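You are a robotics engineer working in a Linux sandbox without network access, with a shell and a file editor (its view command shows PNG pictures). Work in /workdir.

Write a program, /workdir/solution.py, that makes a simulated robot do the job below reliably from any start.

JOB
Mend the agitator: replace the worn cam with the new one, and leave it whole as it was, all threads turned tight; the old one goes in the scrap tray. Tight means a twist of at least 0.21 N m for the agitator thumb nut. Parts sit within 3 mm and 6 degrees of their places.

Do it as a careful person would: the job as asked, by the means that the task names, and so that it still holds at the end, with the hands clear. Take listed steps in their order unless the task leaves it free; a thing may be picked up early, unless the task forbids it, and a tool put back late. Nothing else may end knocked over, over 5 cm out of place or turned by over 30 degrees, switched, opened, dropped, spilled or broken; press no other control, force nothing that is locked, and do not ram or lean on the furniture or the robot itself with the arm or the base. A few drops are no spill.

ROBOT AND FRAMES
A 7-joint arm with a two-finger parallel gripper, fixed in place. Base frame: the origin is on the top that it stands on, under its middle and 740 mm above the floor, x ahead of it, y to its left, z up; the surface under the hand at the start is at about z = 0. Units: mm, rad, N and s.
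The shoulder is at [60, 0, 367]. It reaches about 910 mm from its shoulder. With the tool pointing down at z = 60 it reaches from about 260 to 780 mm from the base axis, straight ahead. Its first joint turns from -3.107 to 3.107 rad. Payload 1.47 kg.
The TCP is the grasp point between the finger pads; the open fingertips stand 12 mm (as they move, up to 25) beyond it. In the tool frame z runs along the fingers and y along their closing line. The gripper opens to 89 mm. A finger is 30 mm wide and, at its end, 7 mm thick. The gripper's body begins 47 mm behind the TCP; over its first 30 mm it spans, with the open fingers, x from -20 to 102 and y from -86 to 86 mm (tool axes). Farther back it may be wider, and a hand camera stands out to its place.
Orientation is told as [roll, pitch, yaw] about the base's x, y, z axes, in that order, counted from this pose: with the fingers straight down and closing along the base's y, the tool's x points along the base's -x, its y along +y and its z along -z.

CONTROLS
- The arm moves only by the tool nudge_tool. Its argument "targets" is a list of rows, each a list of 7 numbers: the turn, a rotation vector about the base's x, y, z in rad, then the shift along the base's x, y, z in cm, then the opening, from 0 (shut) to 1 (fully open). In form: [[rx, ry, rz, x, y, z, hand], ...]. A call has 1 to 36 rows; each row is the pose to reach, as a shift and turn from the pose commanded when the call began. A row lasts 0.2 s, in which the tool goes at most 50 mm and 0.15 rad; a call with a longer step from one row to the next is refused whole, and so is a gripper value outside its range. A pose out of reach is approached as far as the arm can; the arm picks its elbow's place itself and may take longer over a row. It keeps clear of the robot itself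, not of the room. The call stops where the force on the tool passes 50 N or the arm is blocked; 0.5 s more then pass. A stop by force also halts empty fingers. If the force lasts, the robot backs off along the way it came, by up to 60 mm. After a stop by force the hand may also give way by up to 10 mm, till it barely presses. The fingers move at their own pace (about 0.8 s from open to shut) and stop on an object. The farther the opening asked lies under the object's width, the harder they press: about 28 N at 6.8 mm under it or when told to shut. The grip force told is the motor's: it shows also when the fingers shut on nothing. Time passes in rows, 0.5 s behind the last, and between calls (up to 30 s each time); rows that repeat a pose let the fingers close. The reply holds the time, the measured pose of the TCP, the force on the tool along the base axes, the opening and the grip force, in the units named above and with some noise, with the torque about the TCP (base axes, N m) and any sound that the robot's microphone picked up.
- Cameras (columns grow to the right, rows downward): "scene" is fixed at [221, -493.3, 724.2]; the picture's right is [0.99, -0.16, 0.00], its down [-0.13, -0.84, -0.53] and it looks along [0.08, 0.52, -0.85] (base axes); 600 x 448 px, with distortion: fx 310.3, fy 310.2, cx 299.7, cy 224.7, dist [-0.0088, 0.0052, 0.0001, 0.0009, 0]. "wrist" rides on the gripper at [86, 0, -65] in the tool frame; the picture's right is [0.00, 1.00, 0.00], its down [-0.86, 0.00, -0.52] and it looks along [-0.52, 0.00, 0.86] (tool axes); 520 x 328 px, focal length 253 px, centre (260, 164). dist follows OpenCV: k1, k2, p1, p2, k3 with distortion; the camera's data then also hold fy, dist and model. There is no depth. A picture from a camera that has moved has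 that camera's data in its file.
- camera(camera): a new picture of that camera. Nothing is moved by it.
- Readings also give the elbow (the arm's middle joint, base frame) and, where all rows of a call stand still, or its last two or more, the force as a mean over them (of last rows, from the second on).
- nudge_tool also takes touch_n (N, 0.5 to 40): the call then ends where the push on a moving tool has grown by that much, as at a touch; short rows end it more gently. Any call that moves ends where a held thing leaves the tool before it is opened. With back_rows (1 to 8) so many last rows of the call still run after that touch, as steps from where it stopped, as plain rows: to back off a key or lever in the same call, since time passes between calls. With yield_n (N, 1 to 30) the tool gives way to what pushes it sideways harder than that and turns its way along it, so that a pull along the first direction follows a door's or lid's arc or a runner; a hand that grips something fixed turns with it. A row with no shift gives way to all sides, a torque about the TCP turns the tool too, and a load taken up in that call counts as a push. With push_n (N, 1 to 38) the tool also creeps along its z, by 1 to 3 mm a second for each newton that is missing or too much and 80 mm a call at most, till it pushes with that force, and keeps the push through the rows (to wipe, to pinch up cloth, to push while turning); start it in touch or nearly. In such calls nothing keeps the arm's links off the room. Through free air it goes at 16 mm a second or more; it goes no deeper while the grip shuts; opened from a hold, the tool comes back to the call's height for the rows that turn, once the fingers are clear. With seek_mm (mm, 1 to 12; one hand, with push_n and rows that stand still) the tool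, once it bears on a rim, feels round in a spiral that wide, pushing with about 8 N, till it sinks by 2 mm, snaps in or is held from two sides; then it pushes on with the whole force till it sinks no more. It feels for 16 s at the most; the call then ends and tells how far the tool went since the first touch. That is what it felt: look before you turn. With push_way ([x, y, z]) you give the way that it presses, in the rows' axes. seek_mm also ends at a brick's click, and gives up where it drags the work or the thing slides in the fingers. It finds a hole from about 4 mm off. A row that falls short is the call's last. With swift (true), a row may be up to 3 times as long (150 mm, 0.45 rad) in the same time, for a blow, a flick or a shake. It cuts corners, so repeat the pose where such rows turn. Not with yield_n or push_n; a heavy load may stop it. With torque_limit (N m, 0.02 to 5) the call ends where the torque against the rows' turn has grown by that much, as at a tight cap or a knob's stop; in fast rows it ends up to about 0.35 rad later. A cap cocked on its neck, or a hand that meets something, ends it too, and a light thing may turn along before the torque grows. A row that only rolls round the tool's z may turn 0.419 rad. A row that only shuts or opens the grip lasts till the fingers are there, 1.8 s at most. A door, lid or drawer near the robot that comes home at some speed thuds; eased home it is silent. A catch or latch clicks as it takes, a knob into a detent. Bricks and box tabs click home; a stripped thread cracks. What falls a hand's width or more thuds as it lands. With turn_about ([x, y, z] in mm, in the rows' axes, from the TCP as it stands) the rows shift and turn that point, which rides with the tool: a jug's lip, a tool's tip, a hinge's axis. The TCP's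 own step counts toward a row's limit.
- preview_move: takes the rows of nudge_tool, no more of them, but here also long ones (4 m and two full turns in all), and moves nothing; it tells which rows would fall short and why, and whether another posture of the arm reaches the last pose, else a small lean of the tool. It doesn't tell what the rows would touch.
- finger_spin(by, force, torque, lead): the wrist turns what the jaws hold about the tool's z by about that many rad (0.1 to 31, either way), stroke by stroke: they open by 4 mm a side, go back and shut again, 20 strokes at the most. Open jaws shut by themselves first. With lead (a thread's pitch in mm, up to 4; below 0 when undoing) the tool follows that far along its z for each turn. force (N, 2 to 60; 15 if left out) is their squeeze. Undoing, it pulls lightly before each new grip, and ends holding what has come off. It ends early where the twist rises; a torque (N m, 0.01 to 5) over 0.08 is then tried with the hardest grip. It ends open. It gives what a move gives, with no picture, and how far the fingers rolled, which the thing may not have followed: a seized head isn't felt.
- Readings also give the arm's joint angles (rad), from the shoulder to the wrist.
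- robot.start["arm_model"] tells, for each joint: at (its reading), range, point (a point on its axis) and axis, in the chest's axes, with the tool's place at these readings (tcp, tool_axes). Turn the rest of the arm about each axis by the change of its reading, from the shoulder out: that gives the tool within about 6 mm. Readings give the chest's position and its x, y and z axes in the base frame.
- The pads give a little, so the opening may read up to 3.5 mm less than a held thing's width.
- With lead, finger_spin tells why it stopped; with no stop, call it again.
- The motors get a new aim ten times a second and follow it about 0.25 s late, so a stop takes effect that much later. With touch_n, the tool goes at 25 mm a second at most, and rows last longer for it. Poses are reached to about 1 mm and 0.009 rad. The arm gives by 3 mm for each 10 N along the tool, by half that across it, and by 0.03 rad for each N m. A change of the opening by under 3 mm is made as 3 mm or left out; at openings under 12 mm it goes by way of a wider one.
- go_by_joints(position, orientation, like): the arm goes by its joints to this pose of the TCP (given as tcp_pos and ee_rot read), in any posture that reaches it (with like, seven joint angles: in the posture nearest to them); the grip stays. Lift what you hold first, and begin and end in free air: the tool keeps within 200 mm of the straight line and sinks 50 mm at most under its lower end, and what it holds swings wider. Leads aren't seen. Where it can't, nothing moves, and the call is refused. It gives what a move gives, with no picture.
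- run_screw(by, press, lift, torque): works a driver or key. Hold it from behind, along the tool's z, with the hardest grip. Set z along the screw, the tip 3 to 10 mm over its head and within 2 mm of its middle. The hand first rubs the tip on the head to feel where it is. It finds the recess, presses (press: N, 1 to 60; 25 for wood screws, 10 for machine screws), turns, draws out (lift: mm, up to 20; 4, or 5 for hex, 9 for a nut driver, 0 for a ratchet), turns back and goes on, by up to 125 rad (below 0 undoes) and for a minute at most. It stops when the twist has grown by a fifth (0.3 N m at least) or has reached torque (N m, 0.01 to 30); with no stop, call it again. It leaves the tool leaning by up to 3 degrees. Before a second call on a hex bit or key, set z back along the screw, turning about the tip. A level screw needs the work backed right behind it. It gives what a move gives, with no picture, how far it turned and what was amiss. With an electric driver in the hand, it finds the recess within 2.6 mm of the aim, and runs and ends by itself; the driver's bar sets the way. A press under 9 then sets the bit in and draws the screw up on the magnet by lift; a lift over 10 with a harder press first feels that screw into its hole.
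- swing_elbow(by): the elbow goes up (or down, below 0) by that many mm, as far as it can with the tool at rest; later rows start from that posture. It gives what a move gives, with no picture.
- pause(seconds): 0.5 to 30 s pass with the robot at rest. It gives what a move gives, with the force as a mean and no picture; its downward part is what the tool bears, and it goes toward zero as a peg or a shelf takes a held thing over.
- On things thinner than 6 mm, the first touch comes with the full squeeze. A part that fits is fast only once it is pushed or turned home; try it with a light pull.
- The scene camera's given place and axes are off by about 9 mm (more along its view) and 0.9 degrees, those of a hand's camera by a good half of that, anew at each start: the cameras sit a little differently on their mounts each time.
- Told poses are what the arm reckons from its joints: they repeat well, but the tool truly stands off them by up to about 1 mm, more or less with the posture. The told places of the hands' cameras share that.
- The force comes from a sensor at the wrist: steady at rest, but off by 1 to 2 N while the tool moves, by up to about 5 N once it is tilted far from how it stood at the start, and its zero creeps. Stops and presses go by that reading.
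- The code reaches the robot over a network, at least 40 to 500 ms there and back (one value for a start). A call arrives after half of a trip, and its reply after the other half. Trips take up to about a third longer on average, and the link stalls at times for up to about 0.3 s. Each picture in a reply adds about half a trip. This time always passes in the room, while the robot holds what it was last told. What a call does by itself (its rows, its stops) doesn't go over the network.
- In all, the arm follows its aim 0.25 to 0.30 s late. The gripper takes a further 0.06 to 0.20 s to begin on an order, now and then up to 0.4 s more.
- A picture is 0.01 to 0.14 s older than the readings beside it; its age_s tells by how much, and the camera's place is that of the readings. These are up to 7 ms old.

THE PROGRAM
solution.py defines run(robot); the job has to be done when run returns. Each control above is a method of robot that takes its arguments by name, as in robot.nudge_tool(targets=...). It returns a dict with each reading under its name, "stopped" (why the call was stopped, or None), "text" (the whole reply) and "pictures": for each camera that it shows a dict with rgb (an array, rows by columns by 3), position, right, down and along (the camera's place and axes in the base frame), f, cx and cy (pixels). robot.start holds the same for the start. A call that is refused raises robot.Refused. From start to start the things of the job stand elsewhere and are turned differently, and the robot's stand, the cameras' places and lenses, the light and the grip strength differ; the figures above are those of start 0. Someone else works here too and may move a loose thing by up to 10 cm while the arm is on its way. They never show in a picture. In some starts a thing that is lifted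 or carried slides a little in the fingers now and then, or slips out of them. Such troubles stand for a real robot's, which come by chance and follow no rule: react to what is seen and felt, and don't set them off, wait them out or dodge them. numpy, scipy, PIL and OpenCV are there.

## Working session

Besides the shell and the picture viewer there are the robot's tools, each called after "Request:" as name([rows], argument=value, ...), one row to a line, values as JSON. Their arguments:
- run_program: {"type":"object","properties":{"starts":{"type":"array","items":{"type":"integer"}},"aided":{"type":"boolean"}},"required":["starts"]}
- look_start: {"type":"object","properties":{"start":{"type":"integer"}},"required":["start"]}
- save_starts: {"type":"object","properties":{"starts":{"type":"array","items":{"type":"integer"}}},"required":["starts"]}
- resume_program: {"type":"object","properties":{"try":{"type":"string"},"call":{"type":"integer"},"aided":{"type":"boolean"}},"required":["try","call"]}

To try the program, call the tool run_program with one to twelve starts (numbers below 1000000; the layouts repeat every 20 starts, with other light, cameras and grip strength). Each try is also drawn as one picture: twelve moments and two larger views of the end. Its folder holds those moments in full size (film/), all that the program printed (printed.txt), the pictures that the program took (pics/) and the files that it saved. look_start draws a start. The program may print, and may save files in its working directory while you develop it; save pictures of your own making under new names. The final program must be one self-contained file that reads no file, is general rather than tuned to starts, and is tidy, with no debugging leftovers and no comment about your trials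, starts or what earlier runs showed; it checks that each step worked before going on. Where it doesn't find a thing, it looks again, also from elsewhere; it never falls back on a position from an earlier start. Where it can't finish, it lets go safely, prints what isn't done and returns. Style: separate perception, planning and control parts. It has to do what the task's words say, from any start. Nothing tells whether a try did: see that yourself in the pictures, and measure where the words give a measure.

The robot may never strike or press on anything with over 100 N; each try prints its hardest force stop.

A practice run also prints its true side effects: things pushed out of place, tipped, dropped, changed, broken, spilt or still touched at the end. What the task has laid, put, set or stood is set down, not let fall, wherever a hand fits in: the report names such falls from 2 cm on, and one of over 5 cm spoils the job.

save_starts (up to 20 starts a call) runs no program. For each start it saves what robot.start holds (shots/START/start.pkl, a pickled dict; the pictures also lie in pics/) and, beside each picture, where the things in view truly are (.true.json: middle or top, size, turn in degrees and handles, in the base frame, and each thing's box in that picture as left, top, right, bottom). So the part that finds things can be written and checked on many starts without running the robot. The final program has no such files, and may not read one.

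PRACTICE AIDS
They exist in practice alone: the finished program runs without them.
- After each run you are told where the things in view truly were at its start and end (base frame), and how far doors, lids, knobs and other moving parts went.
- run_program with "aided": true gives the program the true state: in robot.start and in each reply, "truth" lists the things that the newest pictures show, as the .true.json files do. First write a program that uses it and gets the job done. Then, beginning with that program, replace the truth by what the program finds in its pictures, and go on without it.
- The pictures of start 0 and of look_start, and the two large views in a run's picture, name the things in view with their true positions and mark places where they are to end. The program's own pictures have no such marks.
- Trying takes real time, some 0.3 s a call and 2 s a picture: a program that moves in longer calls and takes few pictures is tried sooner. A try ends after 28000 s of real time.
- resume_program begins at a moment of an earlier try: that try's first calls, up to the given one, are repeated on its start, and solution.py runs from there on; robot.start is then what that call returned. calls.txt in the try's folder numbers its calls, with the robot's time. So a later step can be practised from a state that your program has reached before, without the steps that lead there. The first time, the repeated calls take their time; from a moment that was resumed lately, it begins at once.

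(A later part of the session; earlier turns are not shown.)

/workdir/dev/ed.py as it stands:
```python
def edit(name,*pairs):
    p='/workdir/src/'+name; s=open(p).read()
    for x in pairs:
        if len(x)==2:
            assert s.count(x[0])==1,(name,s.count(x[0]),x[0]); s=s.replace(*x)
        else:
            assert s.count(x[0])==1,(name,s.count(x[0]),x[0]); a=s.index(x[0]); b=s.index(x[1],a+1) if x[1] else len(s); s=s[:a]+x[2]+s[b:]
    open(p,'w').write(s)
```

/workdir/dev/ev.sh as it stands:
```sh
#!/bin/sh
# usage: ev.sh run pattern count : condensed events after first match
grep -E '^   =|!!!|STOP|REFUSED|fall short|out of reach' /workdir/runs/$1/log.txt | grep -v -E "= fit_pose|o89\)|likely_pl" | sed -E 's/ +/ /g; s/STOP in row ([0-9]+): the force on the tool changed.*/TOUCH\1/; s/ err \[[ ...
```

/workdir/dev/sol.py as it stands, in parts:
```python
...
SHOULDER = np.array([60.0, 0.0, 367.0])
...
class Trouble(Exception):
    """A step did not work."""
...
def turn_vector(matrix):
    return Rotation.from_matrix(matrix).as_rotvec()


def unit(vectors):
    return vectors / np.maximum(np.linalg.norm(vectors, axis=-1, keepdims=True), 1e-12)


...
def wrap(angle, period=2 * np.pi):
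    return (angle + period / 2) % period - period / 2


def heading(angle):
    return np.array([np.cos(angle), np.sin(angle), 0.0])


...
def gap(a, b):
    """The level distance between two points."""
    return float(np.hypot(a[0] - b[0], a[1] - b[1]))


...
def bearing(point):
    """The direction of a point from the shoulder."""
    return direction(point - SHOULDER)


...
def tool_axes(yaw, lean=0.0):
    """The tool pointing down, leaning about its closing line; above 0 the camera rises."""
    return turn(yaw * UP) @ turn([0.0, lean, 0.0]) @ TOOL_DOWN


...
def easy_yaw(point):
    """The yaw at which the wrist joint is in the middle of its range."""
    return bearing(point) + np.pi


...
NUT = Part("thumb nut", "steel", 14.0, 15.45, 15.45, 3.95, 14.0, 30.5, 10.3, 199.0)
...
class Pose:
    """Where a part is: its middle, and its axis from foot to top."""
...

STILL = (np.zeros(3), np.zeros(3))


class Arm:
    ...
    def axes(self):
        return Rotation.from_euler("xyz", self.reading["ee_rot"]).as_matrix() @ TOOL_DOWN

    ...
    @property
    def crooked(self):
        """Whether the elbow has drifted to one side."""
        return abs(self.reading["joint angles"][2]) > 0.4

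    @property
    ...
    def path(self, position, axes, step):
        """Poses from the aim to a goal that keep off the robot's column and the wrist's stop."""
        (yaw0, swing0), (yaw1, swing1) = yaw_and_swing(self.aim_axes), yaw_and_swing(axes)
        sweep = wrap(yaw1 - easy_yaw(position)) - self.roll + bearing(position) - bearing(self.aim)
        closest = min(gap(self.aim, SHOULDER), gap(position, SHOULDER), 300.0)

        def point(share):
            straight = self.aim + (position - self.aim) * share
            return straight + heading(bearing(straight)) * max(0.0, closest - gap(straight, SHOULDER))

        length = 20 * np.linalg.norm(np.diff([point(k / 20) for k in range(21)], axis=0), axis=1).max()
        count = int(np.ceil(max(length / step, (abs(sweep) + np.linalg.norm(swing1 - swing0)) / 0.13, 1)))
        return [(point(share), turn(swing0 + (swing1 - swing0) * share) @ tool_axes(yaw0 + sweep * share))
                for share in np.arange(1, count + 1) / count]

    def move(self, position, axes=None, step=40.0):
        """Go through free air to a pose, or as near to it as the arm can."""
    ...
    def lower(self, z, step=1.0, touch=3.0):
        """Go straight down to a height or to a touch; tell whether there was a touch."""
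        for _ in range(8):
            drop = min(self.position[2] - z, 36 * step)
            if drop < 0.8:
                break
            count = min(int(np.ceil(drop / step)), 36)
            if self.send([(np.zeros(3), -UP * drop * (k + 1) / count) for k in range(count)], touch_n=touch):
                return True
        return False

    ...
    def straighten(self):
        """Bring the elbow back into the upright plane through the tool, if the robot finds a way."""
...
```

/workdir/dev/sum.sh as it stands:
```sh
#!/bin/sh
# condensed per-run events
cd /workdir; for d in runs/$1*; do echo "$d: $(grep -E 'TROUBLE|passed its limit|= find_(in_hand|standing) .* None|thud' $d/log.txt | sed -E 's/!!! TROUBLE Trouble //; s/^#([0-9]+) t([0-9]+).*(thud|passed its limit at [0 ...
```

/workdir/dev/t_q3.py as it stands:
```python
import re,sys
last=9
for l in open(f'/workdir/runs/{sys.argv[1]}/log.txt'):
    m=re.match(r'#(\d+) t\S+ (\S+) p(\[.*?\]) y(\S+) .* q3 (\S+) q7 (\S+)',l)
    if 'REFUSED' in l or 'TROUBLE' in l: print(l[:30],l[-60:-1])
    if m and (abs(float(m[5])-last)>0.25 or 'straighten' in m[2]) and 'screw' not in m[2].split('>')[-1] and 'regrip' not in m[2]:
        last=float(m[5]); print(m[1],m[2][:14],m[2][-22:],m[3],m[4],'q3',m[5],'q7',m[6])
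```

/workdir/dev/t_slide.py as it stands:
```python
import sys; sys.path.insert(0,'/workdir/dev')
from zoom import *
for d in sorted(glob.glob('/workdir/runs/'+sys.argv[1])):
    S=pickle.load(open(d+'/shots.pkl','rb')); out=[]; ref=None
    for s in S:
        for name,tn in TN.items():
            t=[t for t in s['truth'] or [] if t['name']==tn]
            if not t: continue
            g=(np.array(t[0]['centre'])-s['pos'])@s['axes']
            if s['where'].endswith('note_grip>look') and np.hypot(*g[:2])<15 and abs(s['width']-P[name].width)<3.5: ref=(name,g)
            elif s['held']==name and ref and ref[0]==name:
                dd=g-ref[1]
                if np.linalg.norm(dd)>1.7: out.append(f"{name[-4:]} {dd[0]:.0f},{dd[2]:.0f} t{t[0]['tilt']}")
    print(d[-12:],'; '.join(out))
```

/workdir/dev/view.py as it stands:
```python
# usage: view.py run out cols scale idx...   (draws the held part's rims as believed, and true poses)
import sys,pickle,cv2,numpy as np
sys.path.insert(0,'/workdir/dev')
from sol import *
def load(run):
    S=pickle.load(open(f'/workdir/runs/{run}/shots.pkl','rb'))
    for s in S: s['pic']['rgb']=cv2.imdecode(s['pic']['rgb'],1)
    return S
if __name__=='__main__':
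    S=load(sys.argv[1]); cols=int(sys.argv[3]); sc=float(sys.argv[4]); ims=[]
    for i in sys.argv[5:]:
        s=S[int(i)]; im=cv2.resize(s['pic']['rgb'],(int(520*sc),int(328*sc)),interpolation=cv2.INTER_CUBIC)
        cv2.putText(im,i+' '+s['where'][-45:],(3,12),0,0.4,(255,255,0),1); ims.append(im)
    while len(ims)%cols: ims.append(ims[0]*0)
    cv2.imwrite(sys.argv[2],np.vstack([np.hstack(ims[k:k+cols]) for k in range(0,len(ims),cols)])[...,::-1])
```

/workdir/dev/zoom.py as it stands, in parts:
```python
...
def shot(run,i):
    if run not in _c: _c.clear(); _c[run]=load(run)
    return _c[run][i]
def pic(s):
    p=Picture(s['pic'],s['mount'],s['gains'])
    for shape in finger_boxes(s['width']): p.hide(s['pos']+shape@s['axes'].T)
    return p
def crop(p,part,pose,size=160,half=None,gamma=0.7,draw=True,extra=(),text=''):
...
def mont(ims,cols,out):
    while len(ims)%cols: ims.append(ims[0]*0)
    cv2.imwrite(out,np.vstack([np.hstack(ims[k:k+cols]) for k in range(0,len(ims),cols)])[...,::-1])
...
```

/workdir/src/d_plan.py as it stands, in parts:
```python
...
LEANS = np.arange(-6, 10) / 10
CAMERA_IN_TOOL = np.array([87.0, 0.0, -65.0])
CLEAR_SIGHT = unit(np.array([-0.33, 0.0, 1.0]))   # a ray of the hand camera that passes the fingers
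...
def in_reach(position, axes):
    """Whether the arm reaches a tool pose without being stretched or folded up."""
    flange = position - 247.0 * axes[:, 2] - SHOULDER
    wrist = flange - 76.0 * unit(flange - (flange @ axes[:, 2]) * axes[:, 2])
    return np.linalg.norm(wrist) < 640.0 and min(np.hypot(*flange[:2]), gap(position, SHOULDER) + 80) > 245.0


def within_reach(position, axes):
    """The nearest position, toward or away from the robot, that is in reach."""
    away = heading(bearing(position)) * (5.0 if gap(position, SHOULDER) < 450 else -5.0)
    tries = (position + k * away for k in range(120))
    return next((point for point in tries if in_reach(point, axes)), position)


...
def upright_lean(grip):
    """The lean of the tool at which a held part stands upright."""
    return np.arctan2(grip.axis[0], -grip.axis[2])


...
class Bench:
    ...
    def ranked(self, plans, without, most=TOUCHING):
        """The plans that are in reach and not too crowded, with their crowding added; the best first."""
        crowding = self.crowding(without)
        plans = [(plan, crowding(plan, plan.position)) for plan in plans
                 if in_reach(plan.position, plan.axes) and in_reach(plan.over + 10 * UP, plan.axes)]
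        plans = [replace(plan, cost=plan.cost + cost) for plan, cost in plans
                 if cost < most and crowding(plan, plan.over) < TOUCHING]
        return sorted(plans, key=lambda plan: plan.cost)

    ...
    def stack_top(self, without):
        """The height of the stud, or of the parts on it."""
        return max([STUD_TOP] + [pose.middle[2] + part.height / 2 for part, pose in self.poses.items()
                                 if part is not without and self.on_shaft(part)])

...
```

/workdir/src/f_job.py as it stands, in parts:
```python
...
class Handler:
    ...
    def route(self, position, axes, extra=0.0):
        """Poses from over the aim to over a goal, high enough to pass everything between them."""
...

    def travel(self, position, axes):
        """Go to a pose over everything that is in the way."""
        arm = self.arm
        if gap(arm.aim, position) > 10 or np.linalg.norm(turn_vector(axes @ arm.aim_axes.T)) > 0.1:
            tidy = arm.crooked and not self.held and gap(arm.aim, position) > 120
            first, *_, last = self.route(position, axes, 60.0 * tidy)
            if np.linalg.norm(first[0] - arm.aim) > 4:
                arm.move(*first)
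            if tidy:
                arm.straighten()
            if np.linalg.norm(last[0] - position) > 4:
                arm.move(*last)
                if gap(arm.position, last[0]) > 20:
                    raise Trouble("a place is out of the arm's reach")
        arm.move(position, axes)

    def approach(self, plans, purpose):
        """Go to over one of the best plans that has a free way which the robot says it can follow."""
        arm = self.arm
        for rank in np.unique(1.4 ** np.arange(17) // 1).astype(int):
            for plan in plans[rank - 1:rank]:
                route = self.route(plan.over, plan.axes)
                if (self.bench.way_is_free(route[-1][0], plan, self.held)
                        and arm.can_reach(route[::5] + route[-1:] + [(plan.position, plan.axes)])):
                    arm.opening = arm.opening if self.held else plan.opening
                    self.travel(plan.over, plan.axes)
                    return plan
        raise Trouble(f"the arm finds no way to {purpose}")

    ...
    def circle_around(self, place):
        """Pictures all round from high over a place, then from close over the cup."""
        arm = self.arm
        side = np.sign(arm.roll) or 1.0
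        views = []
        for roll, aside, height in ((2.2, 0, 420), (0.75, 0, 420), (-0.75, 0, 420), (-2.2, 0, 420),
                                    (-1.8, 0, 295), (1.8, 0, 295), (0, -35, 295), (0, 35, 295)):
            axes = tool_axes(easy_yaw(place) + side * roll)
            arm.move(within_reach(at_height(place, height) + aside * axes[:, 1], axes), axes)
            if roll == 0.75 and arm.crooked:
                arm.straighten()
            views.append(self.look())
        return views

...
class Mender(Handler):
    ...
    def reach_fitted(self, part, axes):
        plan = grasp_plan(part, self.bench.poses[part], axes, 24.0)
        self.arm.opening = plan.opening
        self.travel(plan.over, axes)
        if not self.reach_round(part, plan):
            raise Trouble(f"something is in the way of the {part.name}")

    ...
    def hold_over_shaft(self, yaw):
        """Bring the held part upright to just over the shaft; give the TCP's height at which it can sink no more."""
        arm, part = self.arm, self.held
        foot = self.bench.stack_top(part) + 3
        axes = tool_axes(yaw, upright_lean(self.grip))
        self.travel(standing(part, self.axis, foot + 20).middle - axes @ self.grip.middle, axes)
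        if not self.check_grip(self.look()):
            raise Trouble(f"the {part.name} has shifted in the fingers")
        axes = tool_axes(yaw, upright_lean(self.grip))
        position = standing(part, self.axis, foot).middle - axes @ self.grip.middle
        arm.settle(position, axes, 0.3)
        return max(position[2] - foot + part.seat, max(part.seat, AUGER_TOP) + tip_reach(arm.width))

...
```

```bash
cd /workdir && python3 - <<'E'
import sys; sys.path.insert(0,'dev')
from ed import edit
edit('e_arm.py',('''STILL = (np.zeros(3), np.zeros(3))
''','''STILL = (np.zeros(3), np.zeros(3))
SWING_RADIUS = 370.0          # with the tool this far out, the elbow swings clear of the robot's stand
'''),
('''    def crooked(self):
        """Whether the elbow has drifted to one side."""
        return abs(self.reading["joint angles"][2]) > 0.4
''','''    def drift(self):
        """How far the elbow has drifted to one side."""
        return abs(self.reading["joint angles"][2])
'''),
('''        sweep = wrap(yaw1 - easy_yaw(position)) - self.roll + bearing(position) - bearing(self.aim)
        closest = min(gap(self.aim, SHOULDER), gap(position, SHOULDER), 300.0)

        def point(share):
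            straight = self.aim + (position - self.aim) * share
            return straight + heading(bearing(straight)) * max(0.0, closest - gap(straight, SHOULDER))
''','''        arc = bearing(position) - bearing(self.aim)
        sweep = wrap(yaw1 - easy_yaw(position)) - self.roll + arc
        closest = min(gap(self.aim, SHOULDER), gap(position, SHOULDER))

        def point(share):
            straight = self.aim + (position - self.aim) * share
            radius = min(closest + 150.0 * max(abs(arc) - 0.3, 0.0) * np.sin(np.pi * share), SWING_RADIUS)
            return straight + heading(bearing(straight)) * max(0.0, radius - gap(straight, SHOULDER))
'''),
('''            if drop < 0.8:
                break
''','''            if drop < 0.8 or (attempt and self.fell_short):
                break
'''),('''        for _ in range(8):
            drop''','''        for attempt in range(8):
            drop'''))
edit('d_plan.py',('''        plans = [replace(plan, cost=plan.cost + cost) for plan, cost in plans
''','''        plans = [replace(plan, cost=plan.cost + cost + cramp(plan)) for plan, cost in plans
'''),
('''def within_reach(''','''def cramp(plan):
    """The cost of a pose for which the arm has to fold up."""
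    return max(0.0, 300.0 - gap(plan.position - HAND_LENGTH * plan.axes[:, 2], SHOULDER)) / 30


def within_reach('''),('position - 247.0 * axes[:, 2]','position - HAND_LENGTH * axes[:, 2]'),
('CAMERA_IN_TOOL = np','HAND_LENGTH = 247.0           # from the wrist to the TCP\nCAMERA_IN_TOOL = np'))
edit('f_job.py',('    def travel(self, position, axes):','    def approach(','''    def fly(self, position, axes, extra=0.0):
        """Go up, and across to over a pose."""
        arm = self.arm
        first, *_, last = self.route(position, axes, extra)
        if np.linalg.norm(first[0] - arm.aim) > 4:
            arm.move(*first)
        arm.move(*last)
        if gap(arm.position, last[0]) > 20:
            raise Trouble("a place is out of the arm's reach")

    def travel(self, position, axes):
        """Go to a pose over everything that is in the way."""
        arm = self.arm
        if gap(arm.aim, position) > 10 or np.linalg.norm(turn_vector(axes @ arm.aim_axes.T)) > 0.1:
            self.fly(position, axes)
        arm.move(position, axes)

    def tidy_elbow(self, goal):
        """Before going to a goal, bring back an elbow that has drifted; that is done high up in free air."""
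        arm = self.arm
        if arm.drift > (0.45 if gap(arm.aim, goal) > 160 and not self.held else 0.95):
            place = SHOULDER + heading(bearing(arm.aim)) * max(gap(arm.aim, SHOULDER), SWING_RADIUS)
            place[2] = self.bench.stack_top(self.held) + 100.0 + (self.held.height if self.held else 0.0)
            self.fly(place, tool_axes(easy_yaw(place)), 60.0)
            if arm.drift > 0.25:
                arm.straighten()

'''),
('''        arm = self.arm
        for rank in np.unique''','''        arm = self.arm
        if plans:
            self.tidy_elbow(plans[0].position)
        for rank in np.unique'''),
('roll == 0.75 and arm.crooked','roll == 0.75 and arm.drift > 0.4'),
('''        self.arm.opening = plan.opening
        self.travel(plan.over, axes)''','''        self.tidy_elbow(plan.position)
        self.arm.opening = plan.opening
        self.travel(plan.over, axes)'''),
('''        axes = tool_axes(yaw, upright_lean(self.grip))
        self.travel(''','''        axes = tool_axes(yaw, upright_lean(self.grip))
        self.tidy_elbow(self.axis)
        self.travel('''))
E
dev/build.sh; grep -n crooked dev/sol.py
cat >> dev/sum.sh <<'E'
for d in runs/$1*; do echo -n "${d##*t}:$(grep -o 'q3 [-0-9.]*' $d/log.txt | awk '{a=$2<0?-$2:$2; if(a>m)m=a} END{print m}')/$(grep -c straighten $d/log.txt)/$(grep -c 'fall short\|out of reach\|REFUSED' $d/log.txt) "; done; echo
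E
for r in 120 123; do awk '/^#[0-9]+ t/{split($3,a,">"); t=substr($2,2); k=a[1] ">" a[length(a)]; T[k]+=t-p; N[k]++; p=t} END{for(k in T) if(T[k]>25) printf "%s %d/%d; ",k,T[k],N[k]; print ""}' runs/031_start$r/log.txt; done
```

```text
screw_nut>screw 79/17; remove>screw 58/9; remove>bob 90/54; remove>move 133/43; snap_cup>move 47/15; remove>lower 30/9; survey>move 35/10; screw_nut>move 86/25; screw_nut>bob 44/26; slide_on>move 61/25; scrap_worn_cam>move 31/12; 
screw_nut>screw 70/11; remove>screw 57/9; remove>bob 86/54; remove>move 130/43; snap_cup>move 37/18; remove>lower 29/9; survey>move 32/10; screw_nut>move 83/25; locate>move 44/9; snap_cup>lower 26/5; screw_nut>bob 41/26; slide_on>move 59/25; scrap_worn_cam>move 34/12; 
```

Request:
run_program(starts=[135,139,131,128,129,133,124,125,126,127,155,159], aided=true)

```text
start 135: the program ran to its end; ended at 710 s after 400 calls; force stops 0; side effects: none; picture: runs/033_start135/film.png
truly, at the start (base frame, mm): agitator base middle [168.0, -260.0, 86.0], turned -90.0 degrees; agitator auger middle [168.0, -260.0, 131.0], turned -90.0 degrees; new cam middle [202.0, -430.0, 17.0], turned 176.0 degrees; softener cup middle [168.0, -260.0, 214.0], turned -90.0 degrees; scrap top [267.0, -7.0, 4.0], turned -109.0 degrees
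truly, at the end (base frame, mm): agitator base middle [168.0, -260.0, 86.0], turned -90.0 degrees; agitator auger middle [168.0, -261.0, 131.0], turned -90.0 degrees; softener cup middle [168.0, -261.0, 214.0], turned -90.0 degrees; worn cam middle [283.0, 1.0, 21.0], turned -56.0 degrees; scrap top [267.0, -7.0, 4.0], turned -109.0 degrees; scrap tray middle [267.0, -7.0, 15.0], turned -109.0 degrees
The agitator is mended.

start 139: the program ran to its end; ended at 804 s after 417 calls; force stops 0; side effects: none; picture: runs/033_start139/film.png
truly, at the start (base frame, mm): agitator base middle [218.0, -260.0, 86.0], turned -90.0 degrees; agitator auger middle [218.0, -260.0, 131.0], turned -90.0 degrees; new cam middle [209.0, -514.0, 17.0], turned -65.0 degrees; softener cup middle [218.0, -260.0, 214.0], turned -90.0 degrees; scrap top [304.0, -23.0, 4.0], turned -81.0 degrees
truly, at the end (base frame, mm): agitator base middle [218.0, -260.0, 86.0], turned -90.0 degrees; agitator auger middle [218.0, -261.0, 131.0], turned -90.0 degrees; softener cup middle [218.0, -261.0, 214.0], turned -87.0 degrees; worn cam middle [307.0, -23.0, 21.0], turned -24.0 degrees; scrap top [304.0, -23.0, 4.0], turned -81.0 degrees; scrap tray middle [304.0, -23.0, 15.0], turned -81.0 degrees
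The agitator is mended.

start 131: the program ran to its end; ended at 736 s after 443 calls; force stops 0; side effects: none; picture: runs/033_start131/film.png
truly, at the start (base frame, mm): agitator base middle [338.0, -30.0, 86.0], turned -45.0 degrees; agitator auger middle [338.0, -30.0, 131.0], turned -45.0 degrees; new cam middle [387.0, -265.0, 17.0], turned -69.0 degrees; softener cup middle [338.0, -30.0, 214.0], turned -45.0 degrees; scrap top [171.0, 247.0, 4.0], turned -66.0 degrees
truly, at the end (base frame, mm): agitator base middle [338.0, -30.0, 86.0], turned -45.0 degrees; agitator auger middle [338.0, -30.0, 131.0], turned -45.0 degrees; softener cup middle [338.0, -30.0, 214.0], turned -45.0 degrees; worn cam middle [171.0, 278.0, 21.0], turned 32.0 degrees; scrap top [171.0, 247.0, 4.0], turned -66.0 degrees
The agitator is mended.

start 128: the program ran to its end; ended at 938 s after 561 calls; force stops 0; side effects: none; picture: runs/033_start128/film.png
truly, at the start (base frame, mm): agitator base middle [536.0, 228.0, 86.0], turned -135.0 degrees; agitator auger middle [536.0, 228.0, 131.0], turned -135.0 degrees; new cam middle [324.0, 144.0, 17.0], turned -36.0 degrees; softener cup middle [536.0, 228.0, 214.0], turned -135.0 degrees; scrap top [624.0, 494.0, 4.0], turned -171.0 degrees
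truly, at the end (base frame, mm): agitator base middle [536.0, 228.0, 86.0], turned -135.0 degrees; agitator auger middle [537.0, 228.0, 131.0], turned -135.0 degrees; softener cup middle [537.0, 228.0, 214.0], turned -141.0 degrees; worn cam middle [612.0, 479.0, 21.0], turned -101.0 degrees; scrap top [624.0, 494.0, 4.0], turned -171.0 degrees; scrap tray middle [624.0, 494.0, 15.0], turned -171.0 degrees
The agitator is mended.

start 129: the program ran to its end; ended at 706 s after 425 calls; force stops 0; side effects: none; picture: runs/033_start129/film.png
truly, at the start (base frame, mm): agitator base middle [510.0, 268.0, 86.0], turned 0.0 degrees; agitator auger middle [510.0, 268.0, 131.0], turned 0.0 degrees; new cam middle [795.0, 69.0, 17.0], turned -61.0 degrees; softener cup middle [510.0, 268.0, 214.0], turned 0.0 degrees; scrap top [266.0, 173.0, 4.0], turned 23.0 degrees; scrap tray middle [266.0, 173.0, 15.0], turned 23.0 degrees
truly, at the end (base frame, mm): agitator base middle [510.0, 268.0, 86.0], turned 0.0 degrees; agitator auger middle [510.0, 268.0, 131.0], turned 0.0 degrees; softener cup middle [510.0, 268.0, 214.0], turned 0.0 degrees; worn cam middle [279.0, 181.0, 21.0], turned 39.0 degrees; scrap top [266.0, 173.0, 4.0], turned 23.0 degrees; scrap tray middle [266.0, 173.0, 15.0], turned 23.0 degrees
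The agitator is mended.

start 133: the program ran to its end; ended at 736 s after 415 calls; force stops 0; side effects: none; picture: runs/033_start133/film.png
truly, at the start (base frame, mm): agitator base middle [440.0, -318.0, 86.0], turned -180.0 degrees; agitator auger middle [440.0, -318.0, 131.0], turned -180.0 degrees; new cam middle [229.0, -246.0, 17.0], turned -20.0 degrees; softener cup middle [440.0, -318.0, 214.0], turned -180.0 degrees; scrap top [744.0, -176.0, 4.0], turned -168.0 degrees
truly, at the end (base frame, mm): agitator base middle [440.0, -318.0, 86.0], turned 180.0 degrees; agitator auger middle [441.0, -318.0, 131.0], turned -180.0 degrees; softener cup middle [441.0, -318.0, 214.0], turned -176.0 degrees; worn cam middle [745.0, -178.0, 21.0], turned -175.0 degrees; scrap top [744.0, -176.0, 4.0], turned -168.0 degrees
The agitator is mended.

start 124: the program ran to its end; ended at 831 s after 396 calls; force stops 0; side effects: none; picture: runs/033_start124/film.png
truly, at the start (base frame, mm): agitator base middle [465.0, 15.0, 86.0], turned -135.0 degrees; agitator auger middle [465.0, 15.0, 131.0], turned -135.0 degrees; new cam middle [309.0, -147.0, 17.0], turned -114.0 degrees; softener cup middle [465.0, 15.0, 214.0], turned -135.0 degrees; scrap top [720.0, 259.0, 4.0], turned -111.0 degrees
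truly, at the end (base frame, mm): agitator base middle [465.0, 16.0, 86.0], turned -135.0 degrees; agitator auger middle [466.0, 16.0, 131.0], turned -135.0 degrees; softener cup middle [466.0, 16.0, 214.0], turned -134.0 degrees; worn cam middle [722.0, 257.0, 21.0], turned -140.0 degrees; scrap top [720.0, 259.0, 4.0], turned -111.0 degrees
The agitator is mended.

start 125: the program ran to its end; ended at 718 s after 429 calls; force stops 0; side effects: none; picture: runs/033_start125/film.png
truly, at the start (base frame, mm): agitator base middle [460.0, 318.0, 86.0], turned 0.0 degrees; agitator auger middle [460.0, 318.0, 131.0], turned 0.0 degrees; new cam middle [711.0, 167.0, 17.0], turned -67.0 degrees; softener cup middle [460.0, 318.0, 214.0], turned 0.0 degrees; scrap top [222.0, 393.0, 4.0], turned 35.0 degrees
truly, at the end (base frame, mm): agitator base middle [460.0, 318.0, 86.0], turned 0.0 degrees; agitator auger middle [461.0, 318.0, 131.0], turned 0.0 degrees; softener cup middle [461.0, 318.0, 214.0], turned 0.0 degrees; worn cam middle [223.0, 395.0, 21.0], turned 67.0 degrees; scrap top [222.0, 393.0, 4.0], turned 35.0 degrees; scrap tray middle [222.0, 393.0, 15.0], turned 35.0 degrees
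The agitator is mended.

start 126: the program ran to its end; ended at 2650 s after 1554 calls; force stops 0; side effects: none; picture: runs/033_start126/film.png
truly, at the start (base frame, mm): agitator base middle [409.0, 41.0, 86.0], turned -45.0 degrees; agitator auger middle [409.0, 41.0, 131.0], turned -45.0 degrees; new cam middle [546.0, -171.0, 17.0], turned -2.0 degrees; softener cup middle [409.0, 41.0, 214.0], turned -45.0 degrees; scrap top [255.0, 326.0, 4.0], turned -58.0 degrees
truly, at the end (base frame, mm): agitator base middle [408.0, 41.0, 86.0], turned -45.0 degrees; agitator auger middle [409.0, 41.0, 131.0], turned -45.0 degrees; softener cup middle [409.0, 41.0, 214.0], turned -46.0 degrees; worn cam middle [257.0, 326.0, 21.0], turned 23.0 degrees; scrap top [255.0, 326.0, 4.0], turned -58.0 degrees
The agitator is mended.

start 127: the program ran to its end; ended at 768 s after 422 calls; force stops 0; side effects: none; picture: runs/033_start127/film.png
truly, at the start (base frame, mm): agitator base middle [460.0, 318.0, 86.0], turned 0.0 degrees; agitator auger middle [460.0, 318.0, 131.0], turned 0.0 degrees; new cam middle [692.0, 188.0, 17.0], turned -18.0 degrees; softener cup middle [460.0, 318.0, 214.0], turned 0.0 degrees; scrap top [126.0, 343.0, 4.0], turned 0.0 degrees
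truly, at the end (base frame, mm): agitator base middle [460.0, 318.0, 86.0], turned 0.0 degrees; agitator auger middle [461.0, 318.0, 131.0], turned 0.0 degrees; softener cup middle [461.0, 318.0, 214.0], turned 0.0 degrees; worn cam middle [128.0, 344.0, 21.0], turned 43.0 degrees; scrap top [126.0, 343.0, 4.0], turned 0.0 degrees
The agitator is mended.

start 155: the program ran to its end; ended at 756 s after 460 calls; force stops 0; side effects: none; picture: runs/033_start155/film.png
truly, at the start (base frame, mm): agitator base middle [168.0, -260.0, 86.0], turned -90.0 degrees; agitator auger middle [168.0, -260.0, 131.0], turned -90.0 degrees; new cam middle [202.0, -430.0, 17.0], turned 176.0 degrees; softener cup middle [168.0, -260.0, 214.0], turned -90.0 degrees; scrap top [267.0, -7.0, 4.0], turned -109.0 degrees
truly, at the end (base frame, mm): agitator base middle [168.0, -260.0, 86.0], turned -90.0 degrees; agitator auger middle [168.0, -261.0, 131.0], turned -90.0 degrees; softener cup middle [168.0, -261.0, 214.0], turned -89.0 degrees; worn cam middle [277.0, -11.0, 21.0], turned -42.0 degrees; scrap top [267.0, -7.0, 4.0], turned -109.0 degrees; scrap tray middle [267.0, -7.0, 15.0], turned -109.0 degrees
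The agitator is mended.

start 159: the program ran to its end; ended at 709 s after 392 calls; force stops 1, the hardest at 50 N; side effects: none; picture: runs/033_start159/film.png
truly, at the start (base frame, mm): agitator base middle [218.0, -260.0, 86.0], turned -90.0 degrees; agitator auger middle [218.0, -260.0, 131.0], turned -90.0 degrees; new cam middle [209.0, -514.0, 17.0], turned -65.0 degrees; softener cup middle [218.0, -260.0, 214.0], turned -90.0 degrees; scrap top [304.0, -23.0, 4.0], turned -81.0 degrees
truly, at the end (base frame, mm): agitator base middle [218.0, -260.0, 86.0], turned -90.0 degrees; agitator auger middle [218.0, -260.0, 131.0], turned -90.0 degrees; softener cup middle [218.0, -260.0, 214.0], turned -90.0 degrees; worn cam middle [306.0, -24.0, 21.0], turned -24.0 degrees; scrap top [304.0, -23.0, 4.0], turned -81.0 degrees; scrap tray middle [304.0, -23.0, 15.0], turned -81.0 degrees
The agitator is mended.
```

```bash
cd /workdir && dev/sum.sh 033; python3 dev/t_slide.py '033*' | grep ,
```

```text
runs/033_start124: 
runs/033_start125: 
runs/033_start126: #129 thud;a part slipped out of the fingers remove>park>set_down; = find_standing thumb nut None | TRUE [505.0, -7.0, 31.0] y18.0 t90;the fingers missed the thumb nut remove>pick_up>close_on; = find_standing thumb nut None | TRUE [505.0, -7.0, 31.0] y18.0 t90;the fingers missed the thumb nut remove>pick_up>close_on;the fingers missed the thumb nut remove>pick_up>close_on;#884 thud;a part slipped out of the fingers remove>park>set_down;the fingers missed the thumb nut screw_nut>start_nut>fetch>pick_up>close_on;the fingers missed the thumb nut screw_nut>start_nut>fetch>pick_up>close_on;the fingers missed the thumb nut screw_nut>start_nut>fetch>pick_up>close_on; = find_standing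 thumb nut None | TRUE [504.0, -7.0, 31.0] y19.0 t90;
runs/033_start127: 
runs/033_start128: a part slipped out of the fingers remove>lift_off>draw_up>rise; = find_standing seal None | TRUE [643.0, 9.0, 5.0] y147.0 t0;a part slipped out of the fingers screw_nut>start_nut>hold_over_shaft;
runs/033_start129: 
runs/033_start131: #149 thud;a part slipped out of the fingers remove>park>set_down;
runs/033_start133: 
runs/033_start135: 
runs/033_start139: 
runs/033_start155: #218 thud;a part slipped out of the fingers slide_on>hold_over_shaft;
runs/033_start159: #262 passed its limit at 50;
124:0.429/0/0 125:0.543/1/0 126:1.321/13/9 127:0.553/0/0 128:2.238/3/0 129:2.066/2/0 131:0.918/1/0 133:0.365/0/0 135:0.888/1/0 139:0.819/1/0 155:1.977/4/0 159:0.962/2/0 
033_start124  nut -2,-0 t0;  cam 2,0 t0;  nut 2,-1 t0
033_start128  nut -1,3 t0
033_start131  nut -1,2 t0
033_start133  nut 0,3 t0
033_start155  cup -0,16 t1;  nut 2,0 t0
```

```bash
cd /workdir; grep -B9 -A8 -m1 'passed its limit' runs/033_start159/log.txt | sed -E 's/ q3 .* q7 [-0-9.]+//' | cut -c1-250; for r in 128 129 155; do echo; python3 dev/t_q3.py 033_start$r | awk '{q=$(NF-2); if(q<0)q=-q; if(q>1.05 && q<4){print p; print; p=""} else p=$0}' | grep . | head -8; done
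```

```text
   = find_in_hand seal [ 217.85 -259.99  233.98] ax[0.01 0.01 1.  ] | TRUE [218.0, -260.0, 234.0] y-89.0 t1 err [-0.15  0.01 -0.02] 0.4s 
#254 t432.1 slide_on>hold_over_shaft>settle>move p[218.2, -260.2, 238.0] y2.234 F[0.0, 0.2, -0.5] Mz0.01 w35.0/27.8 
#255 t433.0 slide_on>hold_over_shaft>settle p[217.9, -260.2, 238.0] y2.223 F[0.0, 0.2, -0.6] Mz0.01 w35.0/28.2 
#256 t433.8 slide_on>hold_over_shaft>settle p[217.2, -259.2, 239.2] y2.223 F[-0.2, 0.2, -0.8] Mz0.01 w35.0/27.9 
#257 t434.7 slide_on>hold_over_shaft>settle p[218.0, -260.0, 238.1] y2.234 F[-0.4, 0.4, -0.7] Mz0.01 w35.0/27.9 
#258 t435.6 slide_on>hold_over_shaft>settle p[217.3, -259.2, 238.0] y2.224 F[-0.1, 0.6, -0.7] Mz0.01 w35.0/27.3 
#259 t436.5 slide_on>hold_over_shaft>settle p[217.3, -259.4, 238.1] y2.225 F[-0.2, 0.6, -0.7] Mz0.01 w35.0/27.5 
#260 t440.6 slide_on>lower p[217.9, -259.0, 225.8] y2.224 F[-0.3, 0.7, 0.3] Mz0.01 w35.0/27.8 STOP in row 17: the force on the tool changed by as much as was asked; t
#261 t443.4 slide_on>push p[216.9, -258.9, 218.5] y2.227 F[0.9, 0.2, 0.3] Mz0.01 w35.0/27.7 STOP in row 4: it sank and bears again, or is held from two sides; the c the tool went since the first touch: [-1.2, 0.3, -7.4]
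#262 t444.6 slide_on>lower p[216.7, -258.7, 218.6] y2.226 F[0.1, 0.1, -0.8] Mz0.01 w35.0/28.2 STOP in row 3: the force on the tool passed its limit at 50 N (the readi
#263 t446.1 slide_on>let_go>jaws>bob p[216.8, -258.8, 218.7] y2.226 F[0.2, 0.0, -0.7] Mz0.01 w47.1/0.0 
#264 t447.1 slide_on>let_go>rise>move p[217.0, -259.0, 244.6] y2.227 F[0.3, 0.1, -1.1] Mz0.01 w47.1/0.1 
#265 t448.0 slide_on>see_seated>look>bob p[216.9, -259.0, 244.2] y2.225 F[0.2, 0.1, -1.0] Mz0.01 w47.1/0.1 
#266 PIC 33 slide_on>see_seated>look
   = find_standing seal [ 218.11 -260.04  194.5 ] ax[0. 0. 1.] | TRUE [218.0, -260.0, 195.0] y-88.0 t0 err [ 0.11 -0.04 -0.5 ] 0.0s sc0.64
#267 PREVIEW screw_nut>start_nut>fetch>pick_up>locate>look_at>approach>can_reach every row is in reach
#268 t450.1 fetch>pick_up>locate>look_at>approach>travel>fly>move p[216.3, -258.6, 251.6] y2.226 F[0.1, 0.5, -0.5] Mz0.01 w88.5/0.1 
#269 t452.6 fetch>pick_up>locate>look_at>approach>travel>fly>move p[269.5, -423.8, 251.5] y2.032 F[0.3, 0.2, -0.9] Mz0.01 w88.5/0.0 

1 survey>find_ag vey>find_agitator>move [402.9, 18.8, 456.1] -0.002 q3 -0.806 q7 -2.48
2 survey>find_ag tor>circle_around>move [532.1, 236.1, 420.1] -0.477 q3 -1.923 q7 -1.955
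410 search>inspect proach>travel>fly>move [440.3, 44.0, 121.8] -0.955 q3 -0.717 q7 -2.299
416 search>inspect proach>travel>fly>move [394.5, 62.8, 120.6] -2.96 q3 -1.206 q7 -0.262
420 search>inspect ch>tidy_elbow>fly>move [395.0, 63.3, 181.4] -2.958 q3 -2.012 q7 -0.367

1 survey>find_ag vey>find_agitator>move [376.7, 9.5, 401.3] 0.0 q3 -0.806 q7 -2.409
2 survey>find_ag tor>circle_around>move [508.0, 268.3, 420.4] -0.403 q3 -1.866 q7 -1.946

248 search>inspect proach>travel>fly>move [227.9, -426.6, 146.6] 0.206 q3 -0.986 q7 1.276
252 fetch>pick_up> ch>tidy_elbow>fly>move [227.3, -426.7, 332.2] 0.21 q3 -1.787 q7 1.559
```

```bash
cd /workdir && dev/ev.sh 033_start126 'TROUBLE' 34 175; grep -n -E 'PIC' runs/033_start126/log.txt | sed -n '13,26p' | sed -E 's/>views_of>look_at>look//' | cut -c1-90
```

```text
!!! TROUBLE Trouble a part slipped out of the fingers remove>park>set_down>approach>travel>fly>move>take_reply
 = find_anyhow thumb nut (0.478, [667.62 87.95 9.86] ax[-0.88 -0.43 -0.21]) | TRUE [505.0, -7.0, 31.0] y18.0 t90 
 = find_anyhow thumb nut (0.467, [671.56 100. 4.92] ax[-0.51 0.84 -0.19]) | TRUE [505.0, -7.0, 31.0] y18.0 t90 
 = find_anyhow thumb nut (0.631, [407.13 41.73 194.18] ax[-0.11 0.29 -0.95]) | TRUE [505.0, -7.0, 31.0] y18.0 t90 
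 = find_anyhow thumb nut (0.633, [407.77 42.31 200.85] ax[0.04 0.05 1. ]) | TRUE [505.0, -7.0, 31.0] y18.0 t90 
 = find_standing thumb nut [407.47 41.42 200.85] ax[0. 0. 1.] sc0.49
 = approach Plan(c-2.6 [407.47 41.42 222.19] yaw-3.02 lean0.00 o56) 
 = find_standing thumb nut None | TRUE [505.0, -7.0, 31.0] y18.0 t90 sc0.35
 = find_anyhow thumb nut (0.637, [503.04 -5.92 31.14] ax[ 0.28 -0.96 -0. ]) | TRUE [505.0, -7.0, 31.0] y18.0 t90 
 = find_anyhow thumb nut (0.714, [503.91 -5.74 30.11] ax[-0.31 0.95 -0. ]) | TRUE [505.0, -7.0, 31.0] y18.0 t90 
#224 PREVIEW remove>pick_up>approach>can_reach would fall short: row 7, 8 (row 7: joint 2, 7 at its end (1 is at the shoulder); short by 1.0 mm and 1.169 rad; another posture 
 = approach Plan(c14.4 [509.96 -15.07 47.22] yaw2.20 lean-0.50 o56) 
!!! TROUBLE Trouble the fingers missed the thumb nut remove>pick_up>close_on
 = find_anyhow thumb nut (0.640, [406.72 41.66 193.91] ax[-0.31 0.08 -0.95]) | TRUE [505.0, -7.0, 31.0] y18.0 t90 
 = find_anyhow thumb nut (0.641, [407.18 42.31 201.08] ax[-0.01 -0.04 1. ]) | TRUE [505.0, -7.0, 31.0] y18.0 t90 
 = find_standing thumb nut [407.77 41.72 201.08] ax[0. 0. 1.] sc0.51
 = approach Plan(c-2.6 [407.77 41.72 222.43] yaw-3.02 lean0.00 o56) 
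 = find_standing thumb nut None | TRUE [505.0, -7.0, 31.0] y18.0 t90 sc0.45
 = find_anyhow thumb nut (0.456, [ 61.42 251.06 20.19] ax[0.18 0.98 0.02]) | TRUE [505.0, -7.0, 31.0] y18.0 t90 
 = find_anyhow thumb nut (0.302, [ 45.11 272.33 1.69] ax[-0.7 0.69 0.17]) 
 = find_anyhow thumb nut (0.523, [668.08 98.47 14.4 ] ax[ 0.48 -0.86 0.16]) 
 = find_anyhow thumb nut (0.487, [673.65 82.39 12.7 ] ax[0.82 0.55 0.15]) 
 = find_anyhow thumb nut (0.424, [735.88 122.24 25.62] ax[-0.42 0.91 -0.03]) 
 = find_anyhow thumb nut (0.480, [754. 99.34 34.19] ax[-0.84 -0.51 -0.19]) | TRUE [505.0, -7.0, 31.0] y18.0 t90 
 = find_anyhow thumb nut (0.500, [673.02 77.5 22.11] ax[-0.68 -0.31 -0.66]) | TRUE [505.0, -7.0, 31.0] y18.0 t90 
 = find_anyhow thumb nut (0.452, [671.67 100.45 6.02] ax[-0.52 0.83 -0.2 ]) | TRUE [505.0, -7.0, 31.0] y18.0 t90 
 = find_anyhow thumb nut (0.473, [761.32 128.96 13.91] ax[-0.68 -0.33 -0.66]) | TRUE [505.0, -7.0, 31.0] y18.0 t90 
 = find_anyhow thumb nut (0.442, [742.58 120.69 -0.44] ax[0.9 0.42 0.06]) 
 = find_anyhow thumb nut (0.368, [726.22 -21.31 12.07] ax[-0.53 -0.8 -0.28]) 
 = find_anyhow thumb nut (0.440, [729.26 2.18 30.59] ax[-0.96 0.26 -0.08]) | TRUE [505.0, -7.0, 31.0] y18.0 t90 
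#423 PREVIEW remove>pick_up>locate>search>views_of>look_at>approach>can_reach would fall short: row 21, 22, 23 (row 21: the arm would meet the robot's body; short by 59.0 mm a
 = find_anyhow thumb nut (0.654, [ 139.67 -236.23 28.96] ax[-1. -0.06 -0.06]) 
 = find_anyhow thumb nut (0.440, [ 116.78 -244.1 20.11] ax[-0.74 -0.57 0.36]) 
 = find_anyhow thumb nut (0.636, [ 143.43 -274.88 10.53] ax[-1. -0.06 -0.04]) 
 = find_anyhow thumb nut (0.488, [ 149.98 -287.13 -3.7 ] ax[ 0.52 0.81 -0.27]) 
167:#137 PIC 12 locate>search
173:#142 PIC 13 locate>search
179:#147 PIC 14 locate>search
188:#152 PIC 15 locate>search>inspect
195:#158 PIC 16 locate>search>inspect
202:#164 PIC 17 locate>search>inspect
213:#170 PIC 18 locate>search>inspect
219:#175 PIC 19 locate>search>inspect
225:#180 PIC 20 locate>search>inspect
233:#185 PIC 21 remove>pick_up>locate>look_at>look
240:#190 PIC 22 remove>pick_up>look
248:#196 PIC 23 remove>pick_up>locate>search
254:#201 PIC 24 remove>pick_up>locate>search
260:#206 PIC 25 remove>pick_up>locate>search
```

```bash
cd /workdir && grep -B6 'TROUBLE Trouble the fingers missed' runs/033_start126/log.txt | grep -E 'approach  Plan|lower|jaws' | sed -E 's/ [a-z_>]*>([a-z_]+>[a-z_]+) p/ \1 p/; s/ q3.*q7 [-0-9.]+//' | cut -c1-150 | head -12; echo; grep -n -E 'close_on>jaws' runs/033_start126/log.txt | grep -v 'w18' | sed -E 's/ [a-z_>]*>([a-z_]+>[a-z_]+) p/ \1 p/; s/ q3.*q7 [-0-9.]+//' | cut -c1-130; grep -E 'find_anyhow thumb nut \(0.[6-9]' runs/033_start126/log.txt | sed -E 's/ +/ /g' | cut -c25-100 | tail -12; grep -n PIC runs/033_start126/log.txt | sed -n '27,29p' | cut -c1-60
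cat > /tmp/z.py <<'E'
import sys; sys.path.insert(0,'/workdir/dev')
from zoom import *
po=Pose(np.array([503.91,-5.74,30.11]),unit(np.array([-.31,.95,0])))
mont([crop(pic(shot('033_start126',i)),NUT,po,300,60) for i in (26,27,28)],3,'/tmp/a.png')
E
python3 /tmp/z.py
```

```text
   = approach  Plan(c14.4 [509.96 -15.07  47.22] yaw2.20 lean-0.50 o56)   0.3s 
#233 t448.2 reach_round>lower p[510.0, -14.7, 47.3] y2.196 F[0.6, 0.2, -1.0] Mz0.04 w56.9/0.0 
#234 t450.1 jaws>bob p[510.3, -14.7, 47.6] y2.196 F[0.6, 0.4, -0.7] Mz0.02 w34.6/27.8 
   = approach  Plan(c13.3 [510.63 -17.02  47.32] yaw2.21 lean-0.60 o56)   0.4s 
#580 t1014.8 reach_round>lower p[510.8, -16.8, 46.9] y2.206 F[0.0, 0.0, -1.2] Mz0.0 w56.9/0.2 
#581 t1016.6 jaws>bob p[510.9, -16.9, 47.0] y2.204 F[0.4, 0.2, -0.8] Mz-0.02 w34.6/28.1 
#627 t1085.9 reach_round>lower p[412.1, 41.9, 221.8] y-3.023 F[-0.1, 0.0, -0.8] Mz0.01 w56.9/0.1 
#628 t1087.6 jaws>bob p[413.2, 41.1, 223.9] y-3.025 F[0.4, -1.9, 2.5] Mz0.01 w19.1/1.6 
   = approach  Plan(c14.1 [508.3  -13.98  48.78] yaw2.20 lean-0.60 o56)   0.4s 
#1058 t1783.2 reach_round>lower p[508.5, -14.6, 48.9] y2.201 F[-0.5, 0.4, -1.7] Mz-0.04 w56.5/0.0 
#1059 t1784.9 jaws>bob p[508.8, -14.4, 49.2] y2.203 F[-0.2, 0.5, -1.4] Mz-0.05 w34.6/27.1 
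#1114 t1866.5 reach_round>lower p[409.2, 46.4, 222.1] y-1.765 F[-0.3, 0.0, -1.1] Mz-0.02 w56.9/0.0 

43:#31 t56.4 jaws>bob p[408.1, 41.3, 240.1] y-3.023 F[0.1, 0.1, 0.4] Mz0.01 w57.2/28.1 
297:#234 t450.1 jaws>bob p[510.3, -14.7, 47.6] y2.196 F[0.6, 0.4, -0.7] Mz0.02 w34.6/27.8 
761:#581 t1016.6 jaws>bob p[510.9, -16.9, 47.0] y2.204 F[0.4, 0.2, -0.8] Mz-0.02 w34.6/28.1 
825:#628 t1087.6 jaws>bob p[413.2, 41.1, 223.9] y-3.025 F[0.4, -1.9, 2.5] Mz0.01 w19.1/1.6 
1163:#879 t1494.7 jaws>bob p[408.2, 41.6, 218.1] y3.023 F[-0.4, 0.0, -0.6] Mz-0.02 w35.3/27.3 
1235:#934 t1585.3 jaws>bob p[408.1, 41.8, 203.2] y3.03 F[-0.6, 0.2, -1.1] Mz-0.02 w42.5/27.5 
1294:#978 t1644.7 jaws>bob p[544.8, -169.6, 45.8] y2.806 F[-0.4, 0.3, -0.9] Mz-0.02 w43.9/27.6 
1344:#1017 t1715.5 jaws>bob p[621.1, -59.6, 28.1] y1.152 F[-1.7, 0.3, 1.2] Mz-0.03 w36.4/27.8 
1396:#1059 t1784.9 jaws>bob p[508.8, -14.4, 49.2] y2.203 F[-0.2, 0.5, -1.4] Mz-0.05 w34.6/27.1 
1472:#1115 t1868.4 jaws>bob p[409.6, 46.7, 224.0] y-1.765 F[-1.7, 0.2, 2.3] Mz-0.04 w19.1/0.6 
1578:#1196 t2000.0 jaws>bob p[508.7, -12.9, 47.4] y2.218 F[-0.1, 0.4, -1.7] Mz-0.01 w34.6/27.9 
1837:#1388 t2309.9 jaws>bob p[505.5, -13.8, 48.9] y1.902 F[-0.1, 0.5, -1.7] Mz-0.01 w32.0/28.0 
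1873:#1417 t2354.4 jaws>bob p[564.6, -76.4, 28.0] y2.997 F[0.1, 0.6, -1.2] Mz-0.02 w32.0/27.6 
1987:#1520 t2591.3 jaws>bob p[523.8, 200.9, 63.4] y-2.737 F[0.2, 0.5, -1.2] Mz-0.02 w57.6/27.8 
 (0.636, [407.54 41.85 201.03] ax[-0.04 -0.07 -1. ]) | TRUE [504.0, -8.0, 31
 (0.690, [503.19 -6.11 30.63] ax[ 0.31 -0.95 -0.02]) | TRUE [504.0, -8.0, 31
 (0.650, [502.36 -6.87 32.62] ax[-0.31 0.95 0.04]) | TRUE [504.0, -8.0, 31.0
 (0.622, [406.46 41.85 193.64] ax[ 0.24 -0.2 0.95]) | TRUE [504.0, -8.0, 31.
 (0.610, [408.38 41.76 201.33] ax[ 0.17 0.05 -0.98]) | TRUE [504.0, -8.0, 31
 (0.650, [408.16 42.02 201.65] ax[-0.01 -0.07 -1. ]) | TRUE [504.0, -8.0, 31
 (0.639, [502.74 -7.15 30.89] ax[ 0.3 -0.96 0. ]) | TRUE [504.0, -8.0, 31.0]
 (0.716, [503.26 -6.75 29.99] ax[-0.33 0.95 -0.01]) | TRUE [504.0, -8.0, 31.
 (0.622, [405.81 42.42 193.19] ax[-0.32 0.18 -0.93]) 1.2s 
 (0.626, [407.71 41.91 200.53] ax[-0.03 -0.06 -1. ]) | TRUE [504.0, -7.0, 31
 (0.625, [503.17 -6.56 31.82] ax[ 0.31 -0.95 -0.01]) | TRUE [504.0, -7.0, 31
 (0.691, [503.36 -6.66 29.92] ax[-0.32 0.95 -0.01]) | TRUE [504.0, -7.0, 31.
269:#211 PIC 26 remove>pick_up>locate>search>inspect>views_o
276:#217 PIC 27 remove>pick_up>locate>search>inspect>views_o
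283:#223 PIC 28 remove>pick_up>locate>search>inspect>views_o
```

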